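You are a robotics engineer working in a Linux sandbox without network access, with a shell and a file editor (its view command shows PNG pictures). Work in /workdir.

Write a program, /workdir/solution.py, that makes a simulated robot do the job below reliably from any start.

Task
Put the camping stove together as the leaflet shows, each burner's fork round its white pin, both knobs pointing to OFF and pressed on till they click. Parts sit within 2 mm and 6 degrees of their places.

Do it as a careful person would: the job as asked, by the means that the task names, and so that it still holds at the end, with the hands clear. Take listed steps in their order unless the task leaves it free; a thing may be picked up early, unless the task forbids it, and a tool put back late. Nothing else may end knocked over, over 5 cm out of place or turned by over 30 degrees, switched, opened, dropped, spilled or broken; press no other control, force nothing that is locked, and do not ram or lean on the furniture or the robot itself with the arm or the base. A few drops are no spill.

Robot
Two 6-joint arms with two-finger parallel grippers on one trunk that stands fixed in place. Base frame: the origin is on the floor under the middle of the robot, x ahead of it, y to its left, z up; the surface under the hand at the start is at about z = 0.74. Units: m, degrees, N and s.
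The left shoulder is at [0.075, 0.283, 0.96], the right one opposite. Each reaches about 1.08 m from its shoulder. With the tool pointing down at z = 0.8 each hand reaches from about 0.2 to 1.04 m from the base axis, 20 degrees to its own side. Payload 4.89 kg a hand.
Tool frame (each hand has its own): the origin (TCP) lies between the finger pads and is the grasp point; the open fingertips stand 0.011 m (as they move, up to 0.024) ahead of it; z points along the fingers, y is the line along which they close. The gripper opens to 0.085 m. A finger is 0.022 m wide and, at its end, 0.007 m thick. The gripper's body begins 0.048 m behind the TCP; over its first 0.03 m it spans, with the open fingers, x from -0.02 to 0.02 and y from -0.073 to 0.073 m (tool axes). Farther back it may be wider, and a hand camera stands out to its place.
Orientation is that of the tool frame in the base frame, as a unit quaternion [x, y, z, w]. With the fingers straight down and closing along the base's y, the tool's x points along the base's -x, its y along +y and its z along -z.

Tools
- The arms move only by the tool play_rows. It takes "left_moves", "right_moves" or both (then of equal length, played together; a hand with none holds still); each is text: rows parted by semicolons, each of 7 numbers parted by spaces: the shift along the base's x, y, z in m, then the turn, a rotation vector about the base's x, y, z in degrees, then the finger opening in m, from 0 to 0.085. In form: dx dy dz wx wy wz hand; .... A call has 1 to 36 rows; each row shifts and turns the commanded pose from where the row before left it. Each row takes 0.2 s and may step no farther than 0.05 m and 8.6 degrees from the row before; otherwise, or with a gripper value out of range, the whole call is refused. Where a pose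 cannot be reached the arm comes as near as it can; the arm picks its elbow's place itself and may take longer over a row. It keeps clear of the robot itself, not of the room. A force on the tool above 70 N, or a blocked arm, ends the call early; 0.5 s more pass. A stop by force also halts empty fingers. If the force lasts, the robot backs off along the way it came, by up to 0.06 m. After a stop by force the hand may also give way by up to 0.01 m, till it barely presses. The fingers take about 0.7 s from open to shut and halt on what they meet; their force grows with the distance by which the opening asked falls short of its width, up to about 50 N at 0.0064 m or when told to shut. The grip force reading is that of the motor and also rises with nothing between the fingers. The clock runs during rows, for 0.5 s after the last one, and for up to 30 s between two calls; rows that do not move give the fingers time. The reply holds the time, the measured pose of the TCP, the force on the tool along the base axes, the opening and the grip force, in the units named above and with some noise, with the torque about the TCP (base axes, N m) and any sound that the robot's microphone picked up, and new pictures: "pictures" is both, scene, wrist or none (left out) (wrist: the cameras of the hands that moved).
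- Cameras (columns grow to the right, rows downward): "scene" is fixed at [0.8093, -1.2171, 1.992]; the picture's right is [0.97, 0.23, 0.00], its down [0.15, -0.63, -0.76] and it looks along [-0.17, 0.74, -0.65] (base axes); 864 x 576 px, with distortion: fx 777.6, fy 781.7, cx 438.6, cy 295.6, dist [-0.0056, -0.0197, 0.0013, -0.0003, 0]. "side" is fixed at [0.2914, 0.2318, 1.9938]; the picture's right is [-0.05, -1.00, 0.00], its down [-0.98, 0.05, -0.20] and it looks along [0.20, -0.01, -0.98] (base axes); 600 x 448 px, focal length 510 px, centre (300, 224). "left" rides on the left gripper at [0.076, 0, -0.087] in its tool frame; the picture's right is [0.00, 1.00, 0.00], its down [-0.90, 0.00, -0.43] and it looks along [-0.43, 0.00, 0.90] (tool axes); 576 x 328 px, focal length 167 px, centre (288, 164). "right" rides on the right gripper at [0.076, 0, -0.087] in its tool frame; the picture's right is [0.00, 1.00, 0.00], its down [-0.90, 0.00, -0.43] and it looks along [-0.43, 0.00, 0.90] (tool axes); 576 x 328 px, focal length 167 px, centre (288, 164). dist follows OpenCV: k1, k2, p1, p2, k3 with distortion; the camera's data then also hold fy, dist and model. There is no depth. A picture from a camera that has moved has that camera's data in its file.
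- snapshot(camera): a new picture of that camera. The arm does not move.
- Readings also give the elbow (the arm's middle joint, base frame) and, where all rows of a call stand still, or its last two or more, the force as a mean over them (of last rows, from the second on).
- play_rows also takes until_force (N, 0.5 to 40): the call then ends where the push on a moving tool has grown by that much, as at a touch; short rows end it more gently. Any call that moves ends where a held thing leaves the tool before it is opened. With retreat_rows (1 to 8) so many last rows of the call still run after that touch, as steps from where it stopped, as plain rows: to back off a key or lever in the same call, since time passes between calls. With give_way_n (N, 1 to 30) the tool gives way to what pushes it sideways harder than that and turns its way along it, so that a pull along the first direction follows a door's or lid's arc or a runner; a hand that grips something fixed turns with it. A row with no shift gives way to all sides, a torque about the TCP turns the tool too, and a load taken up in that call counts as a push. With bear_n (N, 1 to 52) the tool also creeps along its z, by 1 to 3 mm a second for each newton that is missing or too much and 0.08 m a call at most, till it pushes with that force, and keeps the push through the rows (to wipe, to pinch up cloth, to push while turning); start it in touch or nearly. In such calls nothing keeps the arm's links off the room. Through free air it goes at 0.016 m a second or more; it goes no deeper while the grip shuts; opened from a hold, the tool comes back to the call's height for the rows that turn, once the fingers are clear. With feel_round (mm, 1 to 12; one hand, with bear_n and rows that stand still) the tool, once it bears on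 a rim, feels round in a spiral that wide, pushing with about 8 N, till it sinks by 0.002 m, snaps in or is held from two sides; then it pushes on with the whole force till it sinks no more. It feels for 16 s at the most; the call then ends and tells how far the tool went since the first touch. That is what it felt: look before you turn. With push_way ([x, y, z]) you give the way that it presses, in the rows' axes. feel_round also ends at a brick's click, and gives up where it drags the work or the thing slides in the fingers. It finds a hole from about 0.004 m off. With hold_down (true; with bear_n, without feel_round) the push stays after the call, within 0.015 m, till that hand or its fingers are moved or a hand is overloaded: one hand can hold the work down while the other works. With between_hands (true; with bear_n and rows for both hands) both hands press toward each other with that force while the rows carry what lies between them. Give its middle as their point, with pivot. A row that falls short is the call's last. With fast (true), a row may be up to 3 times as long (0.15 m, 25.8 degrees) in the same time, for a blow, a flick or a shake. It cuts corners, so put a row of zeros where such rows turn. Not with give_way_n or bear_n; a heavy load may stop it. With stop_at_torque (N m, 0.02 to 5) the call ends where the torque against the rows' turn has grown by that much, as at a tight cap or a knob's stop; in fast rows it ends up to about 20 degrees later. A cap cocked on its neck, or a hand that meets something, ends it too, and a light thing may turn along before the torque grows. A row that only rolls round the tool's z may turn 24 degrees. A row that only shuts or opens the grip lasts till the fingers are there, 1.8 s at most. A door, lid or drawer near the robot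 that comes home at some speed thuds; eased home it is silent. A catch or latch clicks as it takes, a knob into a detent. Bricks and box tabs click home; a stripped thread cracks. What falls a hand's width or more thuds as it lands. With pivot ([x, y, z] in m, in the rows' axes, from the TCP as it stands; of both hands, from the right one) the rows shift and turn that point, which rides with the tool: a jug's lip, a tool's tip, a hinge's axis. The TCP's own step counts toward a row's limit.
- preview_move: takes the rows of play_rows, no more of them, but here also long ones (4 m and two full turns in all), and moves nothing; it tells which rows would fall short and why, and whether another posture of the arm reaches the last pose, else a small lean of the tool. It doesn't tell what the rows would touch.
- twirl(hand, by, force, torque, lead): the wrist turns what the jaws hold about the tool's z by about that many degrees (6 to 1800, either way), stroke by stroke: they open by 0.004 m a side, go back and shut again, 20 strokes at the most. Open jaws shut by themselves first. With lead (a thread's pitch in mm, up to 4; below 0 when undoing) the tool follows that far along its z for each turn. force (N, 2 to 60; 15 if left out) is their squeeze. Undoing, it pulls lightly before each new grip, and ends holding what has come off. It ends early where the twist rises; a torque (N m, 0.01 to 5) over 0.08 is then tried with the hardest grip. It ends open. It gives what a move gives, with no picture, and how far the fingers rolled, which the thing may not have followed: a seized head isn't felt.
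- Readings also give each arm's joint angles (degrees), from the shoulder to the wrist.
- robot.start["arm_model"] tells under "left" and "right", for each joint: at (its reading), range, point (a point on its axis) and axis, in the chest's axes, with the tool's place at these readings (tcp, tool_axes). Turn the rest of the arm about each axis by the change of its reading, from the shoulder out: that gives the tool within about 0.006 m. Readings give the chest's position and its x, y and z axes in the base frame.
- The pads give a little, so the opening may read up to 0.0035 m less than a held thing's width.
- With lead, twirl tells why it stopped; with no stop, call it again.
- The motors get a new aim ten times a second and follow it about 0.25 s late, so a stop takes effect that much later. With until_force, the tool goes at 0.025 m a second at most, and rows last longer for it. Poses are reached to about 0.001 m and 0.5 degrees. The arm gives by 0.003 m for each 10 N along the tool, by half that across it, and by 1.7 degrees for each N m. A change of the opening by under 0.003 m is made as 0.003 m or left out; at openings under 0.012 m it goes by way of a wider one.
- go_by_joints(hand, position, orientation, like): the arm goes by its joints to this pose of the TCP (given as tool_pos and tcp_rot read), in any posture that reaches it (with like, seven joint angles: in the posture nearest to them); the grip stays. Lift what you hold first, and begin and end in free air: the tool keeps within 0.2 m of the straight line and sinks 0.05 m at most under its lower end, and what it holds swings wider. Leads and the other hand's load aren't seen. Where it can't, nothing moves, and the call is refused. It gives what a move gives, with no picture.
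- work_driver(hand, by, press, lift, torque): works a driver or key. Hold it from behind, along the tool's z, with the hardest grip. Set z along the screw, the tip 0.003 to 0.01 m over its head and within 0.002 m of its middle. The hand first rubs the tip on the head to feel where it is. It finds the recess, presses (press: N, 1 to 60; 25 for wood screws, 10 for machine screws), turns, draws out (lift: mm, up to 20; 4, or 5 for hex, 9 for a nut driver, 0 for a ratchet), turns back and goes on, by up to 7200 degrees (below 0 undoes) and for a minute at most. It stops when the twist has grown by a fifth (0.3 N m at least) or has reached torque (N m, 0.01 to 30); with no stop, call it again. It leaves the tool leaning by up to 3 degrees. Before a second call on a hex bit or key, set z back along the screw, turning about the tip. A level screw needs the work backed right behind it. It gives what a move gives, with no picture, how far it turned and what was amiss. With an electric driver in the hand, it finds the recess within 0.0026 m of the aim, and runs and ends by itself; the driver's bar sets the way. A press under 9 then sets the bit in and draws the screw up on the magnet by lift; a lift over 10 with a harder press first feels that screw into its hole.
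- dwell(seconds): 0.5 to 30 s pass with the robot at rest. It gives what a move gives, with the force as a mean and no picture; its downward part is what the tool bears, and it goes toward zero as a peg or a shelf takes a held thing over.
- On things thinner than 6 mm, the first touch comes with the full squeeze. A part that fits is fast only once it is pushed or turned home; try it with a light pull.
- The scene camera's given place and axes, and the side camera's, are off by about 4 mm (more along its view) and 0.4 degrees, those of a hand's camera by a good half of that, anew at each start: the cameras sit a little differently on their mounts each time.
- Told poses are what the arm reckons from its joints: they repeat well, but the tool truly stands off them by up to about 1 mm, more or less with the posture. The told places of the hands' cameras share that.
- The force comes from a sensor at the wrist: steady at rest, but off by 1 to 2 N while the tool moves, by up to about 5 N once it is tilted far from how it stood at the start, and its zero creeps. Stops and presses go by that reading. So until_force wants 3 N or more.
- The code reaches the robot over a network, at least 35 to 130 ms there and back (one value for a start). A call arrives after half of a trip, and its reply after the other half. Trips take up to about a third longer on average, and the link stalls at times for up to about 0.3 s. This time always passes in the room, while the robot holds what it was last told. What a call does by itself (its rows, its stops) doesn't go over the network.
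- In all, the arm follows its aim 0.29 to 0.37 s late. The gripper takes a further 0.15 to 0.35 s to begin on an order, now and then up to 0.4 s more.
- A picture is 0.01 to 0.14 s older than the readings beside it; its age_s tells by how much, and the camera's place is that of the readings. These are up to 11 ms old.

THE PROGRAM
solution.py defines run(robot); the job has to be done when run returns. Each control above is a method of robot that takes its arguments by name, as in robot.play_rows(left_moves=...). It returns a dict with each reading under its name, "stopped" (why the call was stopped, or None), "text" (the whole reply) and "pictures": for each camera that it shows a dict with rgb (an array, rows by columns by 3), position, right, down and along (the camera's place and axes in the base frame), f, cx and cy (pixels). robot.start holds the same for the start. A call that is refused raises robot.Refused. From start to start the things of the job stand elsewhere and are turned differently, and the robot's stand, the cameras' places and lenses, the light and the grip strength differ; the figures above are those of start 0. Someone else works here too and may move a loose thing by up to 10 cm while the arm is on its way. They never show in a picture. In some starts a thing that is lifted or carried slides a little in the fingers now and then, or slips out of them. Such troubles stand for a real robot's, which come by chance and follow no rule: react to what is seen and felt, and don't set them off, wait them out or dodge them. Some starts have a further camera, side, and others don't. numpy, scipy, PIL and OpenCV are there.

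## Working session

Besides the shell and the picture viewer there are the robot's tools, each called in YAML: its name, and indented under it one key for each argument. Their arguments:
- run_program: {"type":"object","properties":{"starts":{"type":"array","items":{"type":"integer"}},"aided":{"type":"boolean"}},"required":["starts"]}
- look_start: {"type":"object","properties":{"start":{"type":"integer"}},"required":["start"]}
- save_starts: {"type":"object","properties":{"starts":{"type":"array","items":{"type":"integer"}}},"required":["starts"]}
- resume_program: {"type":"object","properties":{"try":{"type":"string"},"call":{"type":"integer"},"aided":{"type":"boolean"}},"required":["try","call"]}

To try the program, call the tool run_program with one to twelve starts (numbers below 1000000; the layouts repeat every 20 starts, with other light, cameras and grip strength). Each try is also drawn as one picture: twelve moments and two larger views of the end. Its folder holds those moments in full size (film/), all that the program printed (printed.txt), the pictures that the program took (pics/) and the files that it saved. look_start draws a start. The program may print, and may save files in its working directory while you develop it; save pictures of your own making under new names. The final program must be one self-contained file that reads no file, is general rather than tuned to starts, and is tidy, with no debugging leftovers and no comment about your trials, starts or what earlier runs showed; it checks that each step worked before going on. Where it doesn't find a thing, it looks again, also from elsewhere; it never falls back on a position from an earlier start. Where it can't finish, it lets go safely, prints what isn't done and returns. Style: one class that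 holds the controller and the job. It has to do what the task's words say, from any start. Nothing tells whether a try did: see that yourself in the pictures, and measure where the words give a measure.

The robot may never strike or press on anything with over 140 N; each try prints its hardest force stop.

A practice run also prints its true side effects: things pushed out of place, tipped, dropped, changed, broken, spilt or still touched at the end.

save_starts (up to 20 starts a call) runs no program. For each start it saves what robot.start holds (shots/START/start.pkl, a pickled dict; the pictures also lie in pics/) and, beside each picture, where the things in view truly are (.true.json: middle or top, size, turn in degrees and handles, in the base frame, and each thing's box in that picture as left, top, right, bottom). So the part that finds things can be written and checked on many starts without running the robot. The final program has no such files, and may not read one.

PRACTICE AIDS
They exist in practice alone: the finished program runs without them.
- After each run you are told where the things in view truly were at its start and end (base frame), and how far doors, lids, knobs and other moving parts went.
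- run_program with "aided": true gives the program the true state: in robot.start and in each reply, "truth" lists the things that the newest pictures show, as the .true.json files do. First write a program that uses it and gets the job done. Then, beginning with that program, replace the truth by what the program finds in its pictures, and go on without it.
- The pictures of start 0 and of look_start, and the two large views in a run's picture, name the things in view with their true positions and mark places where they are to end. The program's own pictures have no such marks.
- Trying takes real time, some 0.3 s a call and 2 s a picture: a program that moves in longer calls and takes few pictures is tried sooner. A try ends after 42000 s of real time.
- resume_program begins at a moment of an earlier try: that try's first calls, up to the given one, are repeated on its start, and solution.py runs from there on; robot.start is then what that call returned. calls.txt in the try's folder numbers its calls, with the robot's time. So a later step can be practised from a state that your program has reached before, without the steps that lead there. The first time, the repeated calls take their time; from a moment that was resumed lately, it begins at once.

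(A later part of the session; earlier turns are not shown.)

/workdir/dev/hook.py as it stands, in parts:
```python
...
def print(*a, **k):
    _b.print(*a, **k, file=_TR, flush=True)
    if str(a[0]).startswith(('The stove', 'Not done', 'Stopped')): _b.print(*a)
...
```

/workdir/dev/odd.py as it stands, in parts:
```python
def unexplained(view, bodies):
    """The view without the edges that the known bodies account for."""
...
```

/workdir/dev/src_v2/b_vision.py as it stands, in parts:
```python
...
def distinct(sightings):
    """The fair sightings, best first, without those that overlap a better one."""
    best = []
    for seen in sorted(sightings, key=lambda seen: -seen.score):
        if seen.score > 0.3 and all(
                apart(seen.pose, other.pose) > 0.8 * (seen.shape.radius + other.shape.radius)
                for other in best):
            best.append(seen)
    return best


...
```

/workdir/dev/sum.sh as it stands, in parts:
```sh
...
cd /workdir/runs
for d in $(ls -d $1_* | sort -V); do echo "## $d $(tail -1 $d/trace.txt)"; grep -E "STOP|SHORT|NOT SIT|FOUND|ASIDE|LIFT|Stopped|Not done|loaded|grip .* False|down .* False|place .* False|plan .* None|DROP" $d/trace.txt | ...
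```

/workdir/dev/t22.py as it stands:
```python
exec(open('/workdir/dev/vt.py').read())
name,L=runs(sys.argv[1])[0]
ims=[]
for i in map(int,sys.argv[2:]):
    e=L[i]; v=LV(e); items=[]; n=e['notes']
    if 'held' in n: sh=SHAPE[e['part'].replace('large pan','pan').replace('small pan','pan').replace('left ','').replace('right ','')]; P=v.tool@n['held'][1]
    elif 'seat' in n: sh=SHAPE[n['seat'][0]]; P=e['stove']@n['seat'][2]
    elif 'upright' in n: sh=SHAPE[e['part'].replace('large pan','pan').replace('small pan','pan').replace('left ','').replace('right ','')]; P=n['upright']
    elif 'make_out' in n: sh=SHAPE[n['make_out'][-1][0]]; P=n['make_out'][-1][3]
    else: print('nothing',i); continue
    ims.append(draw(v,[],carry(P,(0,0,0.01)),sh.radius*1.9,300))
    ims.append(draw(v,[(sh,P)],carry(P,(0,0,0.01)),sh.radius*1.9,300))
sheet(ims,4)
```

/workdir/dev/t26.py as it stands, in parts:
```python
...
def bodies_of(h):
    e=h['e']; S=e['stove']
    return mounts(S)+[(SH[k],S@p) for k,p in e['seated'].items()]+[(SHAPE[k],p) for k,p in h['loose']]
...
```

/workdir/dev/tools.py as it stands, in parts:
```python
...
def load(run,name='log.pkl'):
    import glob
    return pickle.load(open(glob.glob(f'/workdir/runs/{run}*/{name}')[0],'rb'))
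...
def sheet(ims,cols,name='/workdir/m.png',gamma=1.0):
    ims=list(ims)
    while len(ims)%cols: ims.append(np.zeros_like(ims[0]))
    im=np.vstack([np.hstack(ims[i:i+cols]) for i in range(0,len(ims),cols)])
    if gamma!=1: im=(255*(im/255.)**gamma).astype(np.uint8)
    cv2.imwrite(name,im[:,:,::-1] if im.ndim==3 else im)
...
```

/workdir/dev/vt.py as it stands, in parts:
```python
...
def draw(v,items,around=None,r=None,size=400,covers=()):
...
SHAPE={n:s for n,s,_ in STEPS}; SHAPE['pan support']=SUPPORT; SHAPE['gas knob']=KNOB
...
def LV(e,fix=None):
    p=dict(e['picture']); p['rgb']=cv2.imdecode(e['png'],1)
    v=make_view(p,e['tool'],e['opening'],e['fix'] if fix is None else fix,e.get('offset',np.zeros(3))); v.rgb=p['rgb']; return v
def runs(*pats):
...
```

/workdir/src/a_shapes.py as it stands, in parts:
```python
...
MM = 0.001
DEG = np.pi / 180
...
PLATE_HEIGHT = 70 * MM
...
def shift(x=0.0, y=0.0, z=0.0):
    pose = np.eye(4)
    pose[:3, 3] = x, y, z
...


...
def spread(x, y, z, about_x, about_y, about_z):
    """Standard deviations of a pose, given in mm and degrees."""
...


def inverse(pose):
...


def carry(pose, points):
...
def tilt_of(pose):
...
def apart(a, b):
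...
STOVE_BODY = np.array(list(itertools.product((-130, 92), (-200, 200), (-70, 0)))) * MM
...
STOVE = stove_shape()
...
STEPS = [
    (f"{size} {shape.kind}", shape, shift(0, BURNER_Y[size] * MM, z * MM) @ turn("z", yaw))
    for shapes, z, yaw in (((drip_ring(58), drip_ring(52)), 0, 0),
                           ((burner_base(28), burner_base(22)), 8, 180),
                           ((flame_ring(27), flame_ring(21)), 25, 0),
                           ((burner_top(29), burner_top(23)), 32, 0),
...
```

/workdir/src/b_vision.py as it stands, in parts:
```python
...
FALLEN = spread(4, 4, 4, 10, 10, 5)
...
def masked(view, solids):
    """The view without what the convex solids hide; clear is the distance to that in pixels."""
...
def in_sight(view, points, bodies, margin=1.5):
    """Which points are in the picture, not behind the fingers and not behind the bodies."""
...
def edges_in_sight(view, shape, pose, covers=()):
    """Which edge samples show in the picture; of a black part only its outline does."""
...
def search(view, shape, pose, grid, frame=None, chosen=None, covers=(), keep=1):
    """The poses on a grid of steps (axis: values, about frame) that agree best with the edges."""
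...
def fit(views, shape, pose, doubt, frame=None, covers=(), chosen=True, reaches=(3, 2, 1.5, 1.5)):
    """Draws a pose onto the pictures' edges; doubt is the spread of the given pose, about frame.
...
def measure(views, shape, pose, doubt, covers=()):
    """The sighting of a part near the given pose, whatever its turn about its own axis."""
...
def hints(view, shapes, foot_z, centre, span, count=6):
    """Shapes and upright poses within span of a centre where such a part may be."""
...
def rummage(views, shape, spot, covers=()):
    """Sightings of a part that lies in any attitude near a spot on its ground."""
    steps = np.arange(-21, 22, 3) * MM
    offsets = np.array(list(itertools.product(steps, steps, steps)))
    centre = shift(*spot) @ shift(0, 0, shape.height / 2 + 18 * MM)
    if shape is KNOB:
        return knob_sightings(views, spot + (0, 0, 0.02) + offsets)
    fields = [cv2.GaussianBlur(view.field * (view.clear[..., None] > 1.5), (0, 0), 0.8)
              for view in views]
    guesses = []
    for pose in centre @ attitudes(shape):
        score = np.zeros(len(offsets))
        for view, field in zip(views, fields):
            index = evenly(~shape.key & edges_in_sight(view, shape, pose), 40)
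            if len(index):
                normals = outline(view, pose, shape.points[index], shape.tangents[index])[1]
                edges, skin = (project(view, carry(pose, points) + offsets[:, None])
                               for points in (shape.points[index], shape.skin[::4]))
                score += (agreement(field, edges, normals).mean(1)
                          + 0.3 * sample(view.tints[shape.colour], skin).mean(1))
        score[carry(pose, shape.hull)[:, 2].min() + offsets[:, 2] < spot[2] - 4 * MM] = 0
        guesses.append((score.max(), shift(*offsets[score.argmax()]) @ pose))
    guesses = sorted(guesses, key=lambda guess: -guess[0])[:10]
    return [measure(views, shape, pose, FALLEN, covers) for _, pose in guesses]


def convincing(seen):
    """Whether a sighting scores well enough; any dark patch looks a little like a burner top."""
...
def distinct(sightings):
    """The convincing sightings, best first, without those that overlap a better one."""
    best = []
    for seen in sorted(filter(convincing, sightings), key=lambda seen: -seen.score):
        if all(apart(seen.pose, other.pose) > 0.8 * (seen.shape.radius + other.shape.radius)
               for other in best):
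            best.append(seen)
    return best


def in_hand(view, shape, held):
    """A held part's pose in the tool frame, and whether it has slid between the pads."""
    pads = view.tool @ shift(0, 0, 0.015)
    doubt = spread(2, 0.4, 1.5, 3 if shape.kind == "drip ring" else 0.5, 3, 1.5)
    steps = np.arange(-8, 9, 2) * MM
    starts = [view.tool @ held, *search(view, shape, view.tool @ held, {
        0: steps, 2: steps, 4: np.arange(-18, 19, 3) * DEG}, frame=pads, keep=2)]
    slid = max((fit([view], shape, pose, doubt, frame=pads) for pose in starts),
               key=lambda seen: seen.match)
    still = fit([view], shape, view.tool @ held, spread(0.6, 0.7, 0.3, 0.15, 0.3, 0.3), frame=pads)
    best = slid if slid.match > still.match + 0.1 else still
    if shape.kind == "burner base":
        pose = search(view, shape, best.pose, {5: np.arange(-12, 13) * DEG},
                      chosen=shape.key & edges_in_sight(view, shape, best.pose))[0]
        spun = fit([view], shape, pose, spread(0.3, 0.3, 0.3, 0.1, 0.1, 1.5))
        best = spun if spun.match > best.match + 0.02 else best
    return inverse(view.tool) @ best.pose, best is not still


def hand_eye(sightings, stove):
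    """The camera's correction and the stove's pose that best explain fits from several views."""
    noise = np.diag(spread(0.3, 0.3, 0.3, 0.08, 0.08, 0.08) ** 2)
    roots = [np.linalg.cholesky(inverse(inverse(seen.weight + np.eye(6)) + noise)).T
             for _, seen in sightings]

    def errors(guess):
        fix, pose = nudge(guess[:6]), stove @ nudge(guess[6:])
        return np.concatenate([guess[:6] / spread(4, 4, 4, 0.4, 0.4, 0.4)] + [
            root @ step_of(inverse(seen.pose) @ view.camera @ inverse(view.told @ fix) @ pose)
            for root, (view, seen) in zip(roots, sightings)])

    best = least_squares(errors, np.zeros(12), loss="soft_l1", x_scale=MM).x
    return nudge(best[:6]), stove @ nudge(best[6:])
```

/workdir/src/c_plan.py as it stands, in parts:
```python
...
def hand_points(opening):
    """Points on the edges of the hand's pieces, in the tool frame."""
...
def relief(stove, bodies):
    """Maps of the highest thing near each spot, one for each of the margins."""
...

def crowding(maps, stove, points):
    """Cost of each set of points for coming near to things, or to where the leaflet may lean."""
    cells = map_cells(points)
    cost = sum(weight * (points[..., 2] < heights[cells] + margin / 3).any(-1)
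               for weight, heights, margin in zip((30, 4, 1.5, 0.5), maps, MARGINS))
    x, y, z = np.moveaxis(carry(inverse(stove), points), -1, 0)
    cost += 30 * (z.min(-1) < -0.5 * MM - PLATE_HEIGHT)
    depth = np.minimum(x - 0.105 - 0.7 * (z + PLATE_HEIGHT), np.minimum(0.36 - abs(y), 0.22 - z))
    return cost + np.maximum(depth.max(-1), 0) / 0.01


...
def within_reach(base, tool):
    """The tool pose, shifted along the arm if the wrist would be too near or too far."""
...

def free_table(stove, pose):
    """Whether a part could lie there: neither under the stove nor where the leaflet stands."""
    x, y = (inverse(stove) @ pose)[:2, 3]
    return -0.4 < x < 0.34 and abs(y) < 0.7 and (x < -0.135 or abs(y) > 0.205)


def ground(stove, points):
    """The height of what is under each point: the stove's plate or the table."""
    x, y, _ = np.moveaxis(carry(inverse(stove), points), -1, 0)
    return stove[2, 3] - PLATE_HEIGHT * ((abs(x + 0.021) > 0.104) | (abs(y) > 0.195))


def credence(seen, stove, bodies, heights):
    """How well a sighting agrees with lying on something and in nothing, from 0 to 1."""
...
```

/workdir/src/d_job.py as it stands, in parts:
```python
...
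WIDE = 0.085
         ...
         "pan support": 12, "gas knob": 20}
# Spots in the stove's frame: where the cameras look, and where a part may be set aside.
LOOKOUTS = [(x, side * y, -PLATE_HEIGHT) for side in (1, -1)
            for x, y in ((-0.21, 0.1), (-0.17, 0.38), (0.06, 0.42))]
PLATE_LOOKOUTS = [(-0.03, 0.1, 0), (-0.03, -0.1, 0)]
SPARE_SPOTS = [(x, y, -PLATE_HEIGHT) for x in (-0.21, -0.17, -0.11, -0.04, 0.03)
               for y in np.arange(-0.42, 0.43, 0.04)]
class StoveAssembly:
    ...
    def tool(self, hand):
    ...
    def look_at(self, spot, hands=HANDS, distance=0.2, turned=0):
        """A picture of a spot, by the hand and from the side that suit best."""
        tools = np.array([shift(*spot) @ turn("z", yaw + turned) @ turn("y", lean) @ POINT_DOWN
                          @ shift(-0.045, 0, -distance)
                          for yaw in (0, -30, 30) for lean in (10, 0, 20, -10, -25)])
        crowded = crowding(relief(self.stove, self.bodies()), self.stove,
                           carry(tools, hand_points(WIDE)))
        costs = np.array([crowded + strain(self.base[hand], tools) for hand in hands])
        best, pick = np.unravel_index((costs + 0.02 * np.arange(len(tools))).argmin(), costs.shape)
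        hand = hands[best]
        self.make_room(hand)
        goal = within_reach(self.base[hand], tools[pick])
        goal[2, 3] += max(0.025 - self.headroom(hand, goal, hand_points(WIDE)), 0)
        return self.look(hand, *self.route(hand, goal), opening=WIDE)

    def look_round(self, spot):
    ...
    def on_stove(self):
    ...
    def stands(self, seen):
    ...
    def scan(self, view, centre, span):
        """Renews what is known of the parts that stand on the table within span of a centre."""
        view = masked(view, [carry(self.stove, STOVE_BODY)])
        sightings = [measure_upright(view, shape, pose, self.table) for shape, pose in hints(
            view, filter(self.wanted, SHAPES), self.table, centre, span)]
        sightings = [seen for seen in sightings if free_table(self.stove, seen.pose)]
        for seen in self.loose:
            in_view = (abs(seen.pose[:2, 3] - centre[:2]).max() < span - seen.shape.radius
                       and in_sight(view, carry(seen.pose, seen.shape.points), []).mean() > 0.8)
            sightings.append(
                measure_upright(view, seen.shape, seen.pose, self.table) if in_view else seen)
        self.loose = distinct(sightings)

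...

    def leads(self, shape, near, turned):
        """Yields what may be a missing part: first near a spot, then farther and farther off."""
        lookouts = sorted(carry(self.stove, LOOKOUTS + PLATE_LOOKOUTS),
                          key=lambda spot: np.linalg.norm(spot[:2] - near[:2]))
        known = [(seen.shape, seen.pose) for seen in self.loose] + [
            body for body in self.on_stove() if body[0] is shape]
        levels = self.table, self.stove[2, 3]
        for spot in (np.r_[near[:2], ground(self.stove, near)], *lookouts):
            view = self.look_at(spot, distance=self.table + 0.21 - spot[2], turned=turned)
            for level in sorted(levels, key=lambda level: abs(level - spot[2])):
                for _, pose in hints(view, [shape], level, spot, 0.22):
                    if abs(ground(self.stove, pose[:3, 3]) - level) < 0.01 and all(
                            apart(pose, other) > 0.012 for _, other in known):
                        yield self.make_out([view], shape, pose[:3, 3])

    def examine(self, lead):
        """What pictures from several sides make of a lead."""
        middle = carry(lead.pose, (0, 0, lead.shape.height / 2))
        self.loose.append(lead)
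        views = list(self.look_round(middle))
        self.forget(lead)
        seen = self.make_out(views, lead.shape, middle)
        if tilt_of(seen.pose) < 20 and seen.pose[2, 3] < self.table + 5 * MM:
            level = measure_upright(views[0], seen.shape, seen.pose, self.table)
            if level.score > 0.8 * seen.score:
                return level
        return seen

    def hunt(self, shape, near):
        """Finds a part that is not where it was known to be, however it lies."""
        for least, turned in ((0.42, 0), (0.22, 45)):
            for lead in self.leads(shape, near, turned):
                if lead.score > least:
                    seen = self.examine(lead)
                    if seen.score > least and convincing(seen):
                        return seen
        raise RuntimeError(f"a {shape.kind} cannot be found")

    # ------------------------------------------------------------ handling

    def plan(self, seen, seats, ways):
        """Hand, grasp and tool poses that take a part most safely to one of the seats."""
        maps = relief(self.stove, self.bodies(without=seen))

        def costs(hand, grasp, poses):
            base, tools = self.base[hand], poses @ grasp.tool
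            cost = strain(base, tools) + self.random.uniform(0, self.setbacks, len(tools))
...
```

```bash
cd /workdir; cat > dev/t27.py <<'EOF'
import sys; mode=sys.argv[1]; kinds=sys.argv[2].split(',')
__name__='x'; exec(open('/workdir/dev/t26.py').read())
def make_out(views,shape,spot,S,bodies):
    spot=np.r_[spot[:2],ground(S,spot)]
    if spot[2]<S[2,3]: views=[masked(v,[carry(S,STOVE_BODY)]) for v in views]
    heights=relief(S,bodies)[1]
    ss=rummage(views,shape,spot,bodies)
    for s in ss: s.score*=credence(s,S,bodies,heights)
    return max(ss,key=lambda s:s.score)
seen=set()
for h in H:
    if not any(k in h['name'] for k in kinds): continue
    key=(h['run'],h['name'],tuple(h['t']['centre']))
    if key in seen: continue
    seen.add(key)
    e=h['e']; v=LV(e); sh=SHAPE[h['name']]; S=e['stove']; c=np.array(h['t']['centre']); bodies=bodies_of(h); centre=e['tool'][:3,3]
    U=(lambda v: unexplained(v,[(STOVE,S),*bodies])) if mode=='new' else (lambda v:v)
    u=U(v)
    spots=[p[:3,3] for lev in (e['table'],S[2,3]) for _,p in hints(v,[sh],lev,centre,0.22) if abs(ground(S,p[:3,3])-lev)<0.01 and (lev>e['table'] or free_table(S,p))]
    false=[make_out([u],sh,p,S,bodies) for p in spots if np.hypot(*(p[:2]-c[:2]))>0.05]
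    false=sorted((s.score for s in false if np.hypot(*(carry(s.pose,(0,0,sh.height/2))[:2]-c[:2]))>0.02),reverse=True)
    t=make_out([u],sh,c+(0.008,-0.008,0),S,bodies)
    m=make_out([U(LV(f)) for f in h['multi']],sh,c+(0.008,-0.008,0),S,bodies) if h['multi'] else None
    print('%s %s %s tilt%d: true %.2f(t%d d%d) multi %s false %s'%(h['run'],h['name'],'plate' if ground(S,c)>e['table']+.01 else 'table',h['t']['tilt'],t.score,tilt_of(t.pose),1000*np.hypot(*(carry(t.pose,(0,0,sh.height/2))[:2]-c[:2])),m and '%.2f(t%d)'%(m.score,tilt_of(m.pose)),' '.join('%.2f'%x for x in false[:3])),flush=True)
EOF
export OMP_NUM_THREADS=1; (python3 dev/t27.py old base > /tmp/o.txt 2>&1 &  python3 dev/t27.py new base > /tmp/n.txt 2>&1; wait); paste -d'|' /tmp/o.txt <(cut -d: -f2 /tmp/n.txt) | sed 's/burner //; s/_start/_/'
```

```text
012_33 large base plate tilt0: true 0.77(t4 d5) multi 0.70(t1) false 0.62 0.31| true 0.60(t4 d5) multi 0.54(t1) false 0.24 0.22
012_33 large base table tilt0: true 0.11(t18 d10) multi 0.65(t0) false 0.48 0.21| true 0.11(t18 d10) multi 0.65(t0) false 0.28 0.17
012_34 large base table tilt0: true 0.58(t0 d5) multi 0.57(t0) false 0.46 0.34 0.33| true 0.43(t0 d5) multi 0.45(t0) false 0.39 0.20 0.19
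013_40 large base table tilt180: true 0.33(t145 d10) multi 0.51(t179) false 0.52 0.36 0.36| true 0.33(t145 d10) multi 0.51(t179) false 0.35 0.35 0.22
013_40 large base table tilt0: true 0.58(t2 d6) multi 0.62(t1) false 0.47 0.39| true 0.58(t2 d6) multi 0.62(t1) false 0.39 0.34
013_41 large base plate tilt0: true 0.76(t2 d5) multi 0.66(t0) false 0.39 0.32| true 0.64(t1 d5) multi 0.54(t0) false 0.39 0.18
013_41 large base table tilt0: true 0.40(t15 d8) multi 0.58(t0) false 0.53 0.43| true 0.40(t15 d8) multi 0.58(t0) false 0.31 0.26
013_43 small base table tilt180: true 0.61(t119 d31) multi 0.47(t177) false 0.45 0.28 0.23| true 0.55(t178 d4) multi 0.47(t177) false 0.39 0.16 0.16
013_44 large base table tilt0: true 0.55(t4 d5) multi 0.52(t0) false 0.46 0.28 0.25| true 0.55(t4 d5) multi 0.52(t0) false 0.38 0.29 0.25
013_45 small base table tilt180: true 0.46(t177 d5) multi 0.50(t179) false 0.51 0.49 0.27| true 0.46(t177 d5) multi 0.50(t179) false 0.26 0.26 0.25
013_45 small base table tilt0: true 0.49(t5 d4) multi 0.59(t1) false 0.47 0.32 0.32| true 0.49(t5 d4) multi 0.59(t1) false 0.36 0.24 0.22
013_46 small base plate tilt0: true 0.72(t4 d5) multi 0.63(t0) false 0.41| true 0.54(t4 d5) multi 0.47(t0) false 0.34
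013_46 small base table tilt0: true 0.00(t141 d17) multi 0.58(t0) false 0.50 0.48 0.35| true 0.00(t141 d17) multi 0.58(t0) false 0.34 0.32 0.25
016_108 small base table tilt165: true 0.51(t167 d6) multi 0.43(t166) false 0.47 0.40 0.20| true 0.49(t167 d6) multi 0.42(t166) false 0.32 0.25 0.22
016_108 small base table tilt42: true 0.59(t40 d6) multi 0.61(t41) false 0.37 0.31 0.28| true 0.59(t40 d6) multi 0.61(t41) false 0.25 0.24 0.24
016_108 small base table tilt0: true 0.51(t4 d6) multi 0.60(t1) false 0.44 0.42 0.30| true 0.51(t4 d6) multi 0.60(t1) false 0.30 0.29 0.29
016_109 large base table tilt0: true 0.57(t5 d7) multi 0.58(t0) false 0.53 0.38 0.30| true 0.57(t5 d7) multi 0.58(t0) false 0.51 0.35 0.26
016_110 large base plate tilt48: true 0.62(t48 d6) multi 0.57(t47) false 0.34 0.32| true 0.46(t48 d6) multi 0.46(t47) false 0.22 0.16
016_110 large base table tilt0: true 0.51(t8 d6) multi 0.58(t2) false 0.59 0.24 0.18| true 0.51(t8 d6) multi 0.58(t2) false 0.24 0.24 0.22
016_113 small base plate tilt0: true 0.72(t5 d5) multi 0.60(t0) false 0.42 0.28| true 0.57(t5 d5) multi 0.45(t0) false 0.31 0.23
016_113 small base table tilt0: true 0.41(t105 d14) multi 0.50(t0) false 0.48 0.39 0.24| true 0.41(t105 d14) multi 0.50(t0) false 0.47 0.39 0.19
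016_43 small base table tilt0: true 0.58(t1 d6) multi 0.54(t1) false 0.32 0.29 0.22| true 0.58(t1 d6) multi 0.54(t1) false 0.33 0.29 0.23
```

```bash
cd /workdir; python3 - <<'EOF'
def sub(f,a,b):
    s=open(f).read(); assert s.count(a)==1,(f,a,s.count(a)); open(f,'w').write(s.replace(a,b))
A,B,C,D=('src/'+n for n in('a_shapes.py','b_vision.py','c_plan.py','d_job.py'))
sub(C,'''def crowding(maps, stove, points):
    """Cost of each set of points for coming near to things, or to where the leaflet may lean."""
''','''def trespass(stove, points):
    """How far each set of points reaches into the space where the leaflet may lean."""
    x, y, z = np.moveaxis(carry(inverse(stove), points), -1, 0)
    depth = np.minimum(x - 0.105 - 0.7 * (z + PLATE_HEIGHT), np.minimum(0.36 - abs(y), 0.22 - z))
    return np.maximum(depth.max(-1), 0)


def crowding(maps, stove, points):
    """Cost of each set of points for coming near to things, to the table or to the leaflet."""
''')
sub(C,'''    x, y, z = np.moveaxis(carry(inverse(stove), points), -1, 0)
    cost += 30 * (z.min(-1) < -0.5 * MM - PLATE_HEIGHT)
    depth = np.minimum(x - 0.105 - 0.7 * (z + PLATE_HEIGHT), np.minimum(0.36 - abs(y), 0.22 - z))
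    return cost + np.maximum(depth.max(-1), 0) / 0.01
''','''    cost += 30 * (points[..., 2].min(-1) < stove[2, 3] - PLATE_HEIGHT - 0.5 * MM)
    return cost + trespass(stove, points) / 0.01
''')
sub(C,'''def ground(stove, points):
    """The height of what is under each point: the stove's plate or the table."""
    x, y, _ = np.moveaxis(carry(inverse(stove), points), -1, 0)
    return stove[2, 3] - PLATE_HEIGHT * ((abs(x + 0.021) > 0.104) | (abs(y) > 0.195))
''','''def over_plate(stove, points):
    x, y, _ = np.moveaxis(carry(inverse(stove), points), -1, 0)
    return (abs(x + 0.021) < 0.104) & (abs(y) < 0.195)


def ground(stove, points):
    """The height of what is under each point: the stove's plate or the table."""
    return stove[2, 3] - PLATE_HEIGHT * ~over_plate(stove, points)
''')
sub(C,'''def free_table(stove, pose):
    """Whether a part could lie there: neither under the stove nor where the leaflet stands."""
    x, y = (inverse(stove) @ pose)[:2, 3]
''','''def free_table(stove, point):
    """Whether a part could lie there: neither under the stove nor where the leaflet stands."""
    x, y, _ = carry(inverse(stove), point)
''')
sub(D,"free_table(self.stove, seen.pose)]","free_table(self.stove, seen.pose[:3, 3])]")
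sub(D,'''        goal = within_reach(self.base[hand], tools[pick])
''','''        goal = within_reach(self.base[hand], tools[pick])
        while trespass(self.stove, carry(goal, hand_points(WIDE))) > 0.02:
            goal[:3, 3] -= 0.01 * self.stove[:3, 0]
''')
s=open(D).read()
a=s.index('    def leads(self, shape, near, turned):'); b=s.index('    def examine(self, lead):')
s=s[:a]+'''    def leads(self, shape, centre, turned):
        """What may be a missing part in a new picture of the place round a centre, best first."""
        view = self.look_at(centre, distance=self.table + 0.21 - centre[2], turned=turned)
        known = [seen.pose for seen in self.loose] + [
            pose for other, pose in self.on_stove() if other is shape]
        spots = [spot for spot in carry(self.stove, NOOKS) if np.linalg.norm(spot - centre) < 0.15]
        for level, possible in ((self.table, free_table), (self.stove[2, 3], over_plate)):
            spots += [pose[:3, 3] for _, pose in hints(view, [shape], level, centre, 0.22)
                      if possible(self.stove, pose[:3, 3])
                      and all(apart(pose, other) > 0.012 for other in known)]
        return sorted((self.make_out([view], shape, spot) for spot in spots),
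                      key=lambda lead: -lead.score)

'''+s[b:]
a=s.index('    def hunt(self, shape, near):'); b=s.index('    # ------------------------------------------------------------ handling')
s=s[:a]+'''    def hunt(self, shape, near):
        """Finds a part that has gone astray: first near a spot, then farther and farther off."""
        lookouts = sorted(carry(self.stove, LOOKOUTS + PLATE_LOOKOUTS),
                          key=lambda spot: np.linalg.norm(spot[:2] - near[:2]))
        for (least, turned), centre in itertools.product(
                ((0.42, 0), (0.22, 45)), (np.r_[near[:2], ground(self.stove, near)], *lookouts)):
            for lead in distinct(self.leads(shape, centre, turned), least)[:3]:
                seen = self.examine(lead)
                if seen.score > least and convincing(seen):
                    return seen
        raise RuntimeError(f"a {shape.kind} cannot be found")

'''+s[b:]
open(D,'w').write(s)
sub(D,'''        return sorted((self.make_out([view], shape, spot) for spot in spots),
                      key=lambda lead: -lead.score)
''','''        return distinct(self.make_out([view], shape, spot) for spot in spots)
''')
sub(D,'''            for lead in distinct(self.leads(shape, centre, turned), least)[:3]:
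                seen = self.examine(lead)
                if seen.score > least and convincing(seen):
''','''            for lead in self.leads(shape, centre, turned)[:3]:
                seen = self.examine(lead) if lead.score > least else lead
                if seen.score > least and convincing(seen):
''')
sub(D,"self.loose = distinct(sightings)","self.loose = distinct(filter(convincing, sightings))")
sub(B,'''    """The convincing sightings, best first, without those that overlap a better one."""''','''    """The sightings, best first, without those that overlap a better one."""''')
sub(B,"sorted(filter(convincing, sightings), key","sorted(sightings, key")
sub(D,'''SPARE_SPOTS =''','''NOOKS = [(x, y + aside, 0) for x in (-0.021, 0.021) for y in (-0.1, 0.1) for aside in (-0.021, 0.021)]
SPARE_SPOTS =''')
sub(D,'''NOOKS = [(x, y + aside, 0) for x in (-0.021, 0.021) for y in (-0.1, 0.1) for aside in (-0.021, 0.021)]''','''NOOKS = [(x, y, 0) for x in (-0.021, 0.021) for y in (-0.121, -0.079, 0.079, 0.121)]''')
sub(D,'''# Spots in the stove's frame: where the cameras look, and where a part may be set aside.''',
'''# Spots in the stove's frame: where the cameras look, where a fallen part may lean on a burner,
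# and where a part may be set aside.''')
EOF
grep -n "def leads" -A14 src/d_job.py; awk 'length>100' src/*.py; cd /workdir; grep -E "^==|STOP|NOT SIT|FOUND|LIFT|Stopped|loaded|descent|grip .* False|place .* False|plan .* None|DROP" runs/016_start113/trace.txt | sed 's/; the commanded pose is now the measured one//; s/ rel \[[^]]*\]//' | cut -c1-170 | awk '/^==/{p=$0;next} p{print p;p=""} 1' | head -40
```

```text
277:    def leads(self, shape, centre, turned):
278-        """What may be a missing part in a new picture of the place round a centre, best first."""
279-        view = self.look_at(centre, distance=self.table + 0.21 - centre[2], turned=turned)
280-        known = [seen.pose for seen in self.loose] + [
281-            pose for other, pose in self.on_stove() if other is shape]
282-        spots = [spot for spot in carry(self.stove, NOOKS) if np.linalg.norm(spot - centre) < 0.15]
283-        for level, possible in ((self.table, free_table), (self.stove[2, 3], over_plate)):
284-            spots += [pose[:3, 3] for _, pose in hints(view, [shape], level, centre, 0.22)
285-                      if possible(self.stove, pose[:3, 3])
286-                      and all(apart(pose, other) > 0.012 for other in known)]
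287-        return distinct(self.make_out([view], shape, spot) for spot in spots)
288-
289-    def examine(self, lead):
290-        """What pictures from several sides make of a lead."""
291-        middle = carry(lead.pose, (0, 0, lead.shape.height / 2))
== small burner base #63 v31 t=192
  DROP #73 v33 small burner base row 19 of 20 (539.7 0.6 871.5 y-20.0 t0.1)
  FOUND #83 v39 small burner base (538.4 0.6 816.2 y177.9 t0.5) score 0.60   TRUE [0.533, 0.0, 0.829] y-92.0 t0 z0.818
  FOUND #103 v51 small burner base (428.4 440.8 737.8 y151.5 t0.0) score 0.54 stands  TRUE [0.424, 0.444, 0.751] y-119.0 t0 z0.74
== small burner base #106 v54 t=378
  place #145 v64 False gap 43.2 (537.0 -2.1 874.9 y38.0 t2.9)
  FOUND #243 v155 small burner base (428.0 441.1 737.8 y155.4 t0.0) score 0.56 stands  TRUE [0.424, 0.443, 0.751] y-115.0 t0 z0.74
== large pan support #313 v179 t=1244
  LIFT failed #323 v182 gap 0.0
  FOUND #330 v188 pan support (680.5 396.5 737.8 y29.1 t0.0) score 0.67 stands  TRUE [0.681, 0.396, 0.766] y164.0 t0 z0.74
== large pan support #333 v190 t=1350
  DROP #343 v192 pan support row 10 of 23 (569.5 417.1 946.7 y111.7 t0.6)
  FOUND #350 v198 pan support (586.9 397.4 738.1 y108.1 t0.0) score 0.71 stands  TRUE [0.588, 0.397, 0.766] y153.0 t0 z0.74
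== left gas knob #386 v210 t=1529
  DROP #398 v212 gas knob row 32 of 33 (436.5 145.3 877.5 y-179.6 t0.2)
  FOUND #405 v218 gas knob (391.6 156.9 751.3 y169.9 t89.3) score 0.46   TRUE [0.381, 0.164, 0.754] y-123.0 t89 z0.734
  FOUND #436 v238 gas knob (441.7 512.8 737.8 y24.9 t0.0) score 0.60 stands  TRUE [0.443, 0.513, 0.753] y-64.0 t0 z0.74
```

```bash
cd /workdir; awk '/== small burner base #106/{f=1} f' runs/016_start113/trace.txt | grep -v follow | cut -c1-165 | head -34; awk '/== large pan support #313/{f=1} f' runs/016_start113/trace.txt | cut -c1-165 | head -9; python3 dev/t22.py 016_start113 56 57 58 59 60 61
```

```text
== small burner base #106 v54 t=378
  plan #107 v54 left cost 1.6 take (428.4 440.8 766.8 y11.5 t0.0) put (539.6 0.1 845.6 y40.3 t0.0) w44 rest 0
  scan #108 v55 Sflame 0.80 (309 249 y-0); support 0.68 (608 435 y120); knob 0.65 (411 612 y-154); Sbase 0.51 (428 441 y151)
  close #109 v56 (428.8 441.1 737.8 y150.5 t0.0) score 0.52  TRUE [0.424, 0.444, 0.751] y-119.0 t0 z0.74
  grip #112 v56 True gap 43.6
  held #114 v57 [-2.7  0.4  2.7 -0.  -2.9 -1.7] SLID (541.7 3.0 858.7 y-178.1 t2.7)  TRUE [0.533, 0.0, 0.875] y-87.0 t0 z0.864
  held #115 v58 [-0.1 -0.  -0.1  0.  -0.  -0. ]  (540.1 0.9 841.5 y-179.8 t0.2)  TRUE [0.532, -0.002, 0.859] y-89.0 t3 z0.845
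  down #120 v58 False 7.7 [0.5, -0.3, 0.4]
  held #121 v59 [-0.3  0.2 -0.1  0.   0.1 -0. ]  (539.6 0.3 842.6 y-179.8 t0.2)  TRUE [0.532, -0.002, 0.86] y-88.0 t5 z0.845
  down #125 v59 False 7.7 [-0.5, 0.0, 0.6]
  held #126 v60 [-0.5  0.1 -0.1  0.   0.1 -0. ]  (539.2 1.5 842.8 y-179.8 t0.2)  TRUE [0.531, -0.002, 0.86] y-88.0 t6 z0.845
  down #131 v60 False 6.9 [0.1, 0.1, -0.1]
  held #132 v61 [-0.9  0.1 -0.2  0.   0.1 -0. ]  (539.6 0.0 842.4 y-179.8 t0.1)  TRUE [0.531, -0.003, 0.86] y-88.0 t8 z0.844
  down #135 v61 False 7.7 [0.9, -1.1, 1.3]
  held #136 v62 [-0.7  0.2 -0.1 -0.   0.1 -0. ]  (538.2 1.1 842.6 y-179.8 t0.4)  TRUE [0.53, -0.002, 0.86] y-88.0 t8 z0.844
  down #140 v62 False 7.6 [0.2, 0.4, -0.1]
  held #141 v63 [-0.9  0.3 -0.1  0.   0.1  0. ]  (539.5 0.6 842.2 y-179.8 t0.1)  TRUE [0.531, -0.003, 0.86] y-88.0 t8 z0.843
  down #144 v63 False 7.9 [0.0, 0.3, -0.3]
  place #145 v64 False gap 43.2 (537.0 -2.1 874.9 y38.0 t2.9)
  down #147 v64 True 1.1 [0.8, -0.2, 0.6]
  HUNT #149 v65 small burner base [429.7 440.8 808.3]
  make_out #150 v66 1 small burner base (434.2 440.1 795.4 y75.2 t123.0) score 0.00 
  make_out #150 v66 1 small burner base (424.6 450.5 770.6 y-45.4 t91.3) score 0.03 
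  make_out #150 v66 1 small burner base (432.4 450.6 775.2 y90.1 t94.3) score 0.33 
  make_out #150 v66 1 small burner base (324.3 274.8 774.0 y174.2 t138.1) score 0.20 
  make_out #151 v67 1 small burner base (425.5 453.1 774.5 y97.2 t97.0) score 0.36 
  make_out #151 v67 1 small burner base (428.5 446.6 773.1 y-30.2 t149.9) score 0.31 
  make_out #151 v67 1 small burner base (428.3 445.9 768.4 y-32.7 t150.7) score 0.31 
  make_out #151 v67 1 small burner base (420.5 487.7 765.4 y-61.9 t87.9) score 0.15 
  make_out #151 v67 1 small burner base (253.8 272.9 775.1 y25.7 t123.7) score 0.47 
  make_out #155 v71 4 small burner base (236.3 278.7 774.3 y-5.8 t95.5) score 0.20  TRUE [0.424, 0.443, 0.751] y-115.0 t0 z0.74
  make_out #155 v71 1 small burner base (525.9 270.5 845.7 y-84.6 t138.6) score 0.44 
  make_out #159 v75 4 small burner base (527.2 245.9 848.8 y127.9 t101.0) score 0.20  TRUE [0.424, 0.443, 0.751] y-115.0 t0 z0.74
  make_out #160 v76 1 small burner base (691.0 443.2 773.5 y67.2 t105.8) score 0.45 
== large pan support #313 v179 t=1244
  plan #315 v179 left cost 2.2 take (648.4 458.1 800.4 y29.8 t0.0) put (572.4 233.8 870.6 y45.0 t0.0) w5 rest 0
  scan #316 v180 support 0.66 (681 394 y30); knob 0.65 (411 612 y-149)
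  plan #317 v180 left cost 4.0 take (657.4 434.7 800.2 y120.2 t0.0) put (572.4 233.8 870.6 y45.0 t0.0) w5 rest 0
  scan #318 v181 support 0.67 (681 394 y120)
  close #319 v182 (681.7 394.2 738.2 y119.7 t0.0) score 0.75  TRUE [0.682, 0.393, 0.766] y165.0 t0 z0.74
  grip #322 v182 True gap 4.8
  LIFT failed #323 v182 gap 0.0
  HUNT #325 v183 pan support [658.6 435.2 855.3]
```

View /workdir/m.png

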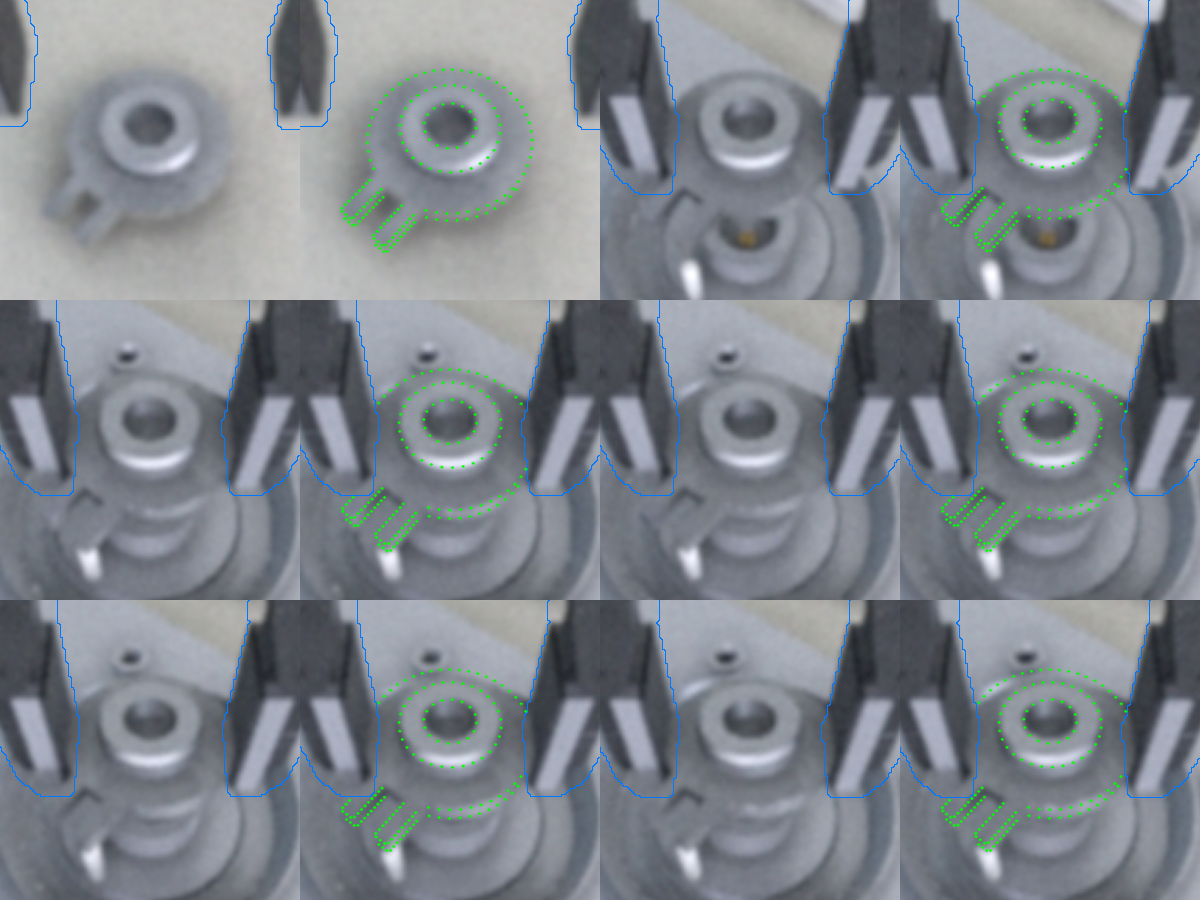

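```bash
cd /workdir; python3 - <<'EOF'
def sub(f,a,b):
    s=open(f).read(); assert s.count(a)==1,(f,a,s.count(a)); open(f,'w').write(s.replace(a,b))
B='src/b_vision.py'
s=open(B).read()
a=s.index('def in_hand('); b=s.index('def hand_eye(')
s=s[:a]+'''def in_hand(view, shape, held):
    """A held part's pose in the tool frame, and whether it has slid or spun between the pads."""
    pads = view.tool @ shift(0, 0, 0.015)
    best = still = fit([view], shape, view.tool @ held, spread(0.6, 0.7, 0.3, 0.15, 0.3, 0.3), pads)
    if shape.kind == "burner base":
        pose = search(view, shape, still.pose, {5: np.arange(-12, 13) * DEG},
                      chosen=shape.key & edges_in_sight(view, shape, still.pose))[0]
        spun = fit([view], shape, pose, spread(0.3, 0.3, 0.3, 0.1, 0.1, 1.5))
        best = spun if spun.match > still.match + 0.02 else still
    doubt = spread(2, 0.4, 1.5, 3 if shape.kind == "drip ring" else 0.5, 3, 1.5)
    steps = np.arange(-8, 9, 2) * MM
    starts = [best.pose, *search(view, shape, best.pose, {
        0: steps, 2: steps, 4: np.arange(-18, 19, 3) * DEG}, frame=pads, keep=2)]
    slid = max((fit([view], shape, pose, doubt, pads) for pose in starts),
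               key=lambda seen: seen.match)
    best = slid if slid.match > best.match + 0.1 else best
    return inverse(view.tool) @ best.pose, best is not still


'''+s[b:]
open(B,'w').write(s)
sub(B,'''    guesses = sorted(guesses, key=lambda guess: -guess[0])[:10]
    return [measure(views, shape, pose, FALLEN, covers) for _, pose in guesses]
''','''    poses = [pose for _, pose in sorted(guesses, key=lambda guess: -guess[0])[:10]]
    return [measure(views, shape, pose, FALLEN, covers) for pose in (shift(*spot), *poses)]
''')
EOF
cat > dev/t28.py <<'EOF'
exec(open('/workdir/dev/vt.py').read())
SH={n:s for n,s,_ in STEPS}; n=0; errs=collections.defaultdict(list)
for d in sorted(glob.glob('/workdir/runs/01[1236]_*')):
    L=pickle.load(open(d+'/log.pkl','rb')); name=d.split('/')[-1][:3]+'_'+d.split('start')[-1]
    for i,e in enumerate(L):
        if 'held' not in e['notes'] or 'held' in L[i-1]['notes']: continue
        sh=SH[e['part']]; nm=next(k for k,s in SHAPE.items() if s is sh and (k==e['part'] or k in('pan support','gas knob')) and k in (e['part'] if 'pan' not in e['part'] and 'knob' not in e['part'] else sh.kind))
        T=[t for t in e['truth'] or [] if t['name']==nm and np.linalg.norm(t['centre']-e['tool'][:3,3])<0.09]
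        if not T: continue
        t=T[0]; v=LV(e); held=e['notes']['held'][0]
        now,slid=in_hand(v,sh,held)
        def err(P):
            P=v.tool@P; c=carry(P,(0.006*(sh.kind=='burner base'),0,sh.height/2)); return np.r_[(c-t['centre'])*1000-(0,0,-1.3),tilt_of(P)-t['tilt']]
        a,b=err(held),err(now); errs[sh.kind].append((np.hypot(*a[:2]),np.hypot(*b[:2])))
        if slid or np.hypot(*b[:2])>2.2 or abs(b[3])>3: print(name,i,e['part'],'SLID'*int(slid),'tilt',t['tilt'],'prior',a.round(1),'now',b.round(1))
for k,x in errs.items(): print(k,len(x),np.percentile(x,(50,95,100),axis=0).T.round(1).tolist())
EOF
python3 dev/t28.py
```

```text
011_21 27 large burner base SLID tilt 0 prior [-1.3 -0.7 -1.   0.2] now [-1.9  0.2 -0.1  0.2]
011_22 23 small drip ring  tilt 1 prior [-1.4 -2.2 -0.9 -0.8] now [-0.2 -2.4 -0.3 -0.5]
011_26 27 large burner base SLID tilt 0 prior [-0.5 -0.7  0.2  0.2] now [-0.5 -1.4  0.7  0.3]
012_31 79 left gas knob SLID tilt 1 prior [ 0.5 -0.1  4.1 -0.5] now [ 2.6 -0.8 -0.9  2.9]
012_33 24 small drip ring  tilt 1 prior [-0.3  0.1  4.2 -0.8] now [-0.5  2.5  2.7 -0.5]
012_35 24 small drip ring  tilt 1 prior [-1.5 -0.4  3.4 -0.7] now [-1.6  2.   1.8 -0.8]
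012_35 29 large burner base SLID tilt 0 prior [-1.3 -1.3 -0.1  0.1] now [-0.9 -0.2  0.3  0.2]
012_37 24 small drip ring SLID tilt 2 prior [ 0.9  0.5  3.7 -2. ] now [0.5 0.2 1.4 0.1]
012_37 47 large burner top SLID tilt 1 prior [ 1.2 -0.   5.2 -0.6] now [ 1.1 -0.6  0.2  0.7]
012_38 24 small drip ring SLID tilt 2 prior [ 0.6 -0.2  4.5 -1.7] now [ 1.8 -1.9 -2.  -0.4]
013_41 80 large burner top SLID tilt 0 prior [-0.5  0.2  1.9  0. ] now [-1.  -0.4  1.   1.6]
013_42 33 small burner base SLID tilt 0 prior [0.3 0.1 0.8 0.2] now [ 0.2 -0.2  0.8  0.3]
013_44 30 large burner base SLID tilt 0 prior [-0.  -0.8 -0.2  0.4] now [-0.4  0.3 -0.4  0.4]
013_44 113 small burner top SLID tilt 180 prior [  -0.9    1.5   -0.6 -179.8] now [   1.1    1.6   -4.4 -179.2]
016_108 44 large burner base SLID tilt 1 prior [-1.2 -1.3  0.6 -0.9] now [-1.1 -0.8  0.6 -0.8]
016_112 99 large pan support SLID tilt 8 prior [-2.9 -3.3  7.8 -7.7] now [-0.7 -0.4  0.4 -0.3]
016_113 57 small burner base SLID tilt 0 prior [ 0.3  0.4 -0.9  0.2] now [ 0.4  0.9 -0.7  0.1]
016_113 161 small burner base SLID tilt 0 prior [-0.9  0.6  2.1  0. ] now [-2.  -0.5  1.7  0.1]
016_43 104 small flame ring  tilt 180 prior [  -0.8   -0.4    0.4 -179.7] now [  -0.4    0.1    0.4 -179.7]
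016_44 26 small drip ring SLID tilt 1 prior [-0.4 -0.7 -0.4 -0.9] now [ 1.7 -1.8 -2.3  0.8]
016_44 118 right gas knob SLID tilt 0 prior [0.2 0.3 5.6 0.4] now [ 2.3  0.8 -1.5  5. ]
drip ring 73 [[1.2, 2.1, 2.6], [1.0, 2.4, 2.6]]
burner base 68 [[0.7, 1.6, 1.8], [1.0, 1.7, 2.1]]
flame ring 61 [[0.8, 1.4, 2.0], [1.0, 1.5, 1.7]]
burner top 56 [[0.8, 1.6, 1.9], [0.9, 1.5, 1.9]]
pan support 52 [[0.8, 1.6, 4.4], [0.8, 1.5, 1.6]]
gas knob 53 [[0.7, 1.4, 1.6], [0.9, 1.8, 2.7]]
```

```bash
cd /workdir; cat > dev/t29.py <<'EOF'
exec(open('/workdir/dev/vt.py').read())
name,L=runs('016_start43')[0]
sh=SHAPE['small flame ring']; up=[];dn=[]
for i,e in enumerate(L):
    for t in e['truth'] or []:
        if t['name']=='small flame ring':
            c=np.array(t['centre']); cam=np.array(e['picture']['position']); d=np.linalg.norm(cam-c); el=np.degrees(np.arcsin((cam-c)[2]/d))
            v=LV(e) if d<0.26 else None
            if v is not None and in_sight(v,c[None],[])[0]: (dn if t['tilt']>170 else up if t['tilt']<5 else []).append((d/np.cos(el*DEG),i,c,el,d))
ims=[]
for grp in (up,dn):
    grp.sort(key=lambda x:x[0]); print([(i,int(el),int(d*1000)) for _,i,c,el,d in grp[:4]])
    ims+=[draw(LV(L[i]),[],c,0.032,300) for _,i,c,el,d in grp[:4]]
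sheet(ims,4)
EOF
python3 dev/t29.py
```

```text
[(31, 45, 197), (28, 57, 182), (30, 56, 243), (85, 69, 162)]
[(104, 53, 129), (108, 31, 254), (134, 60, 154), (159, 41, 240)]
```

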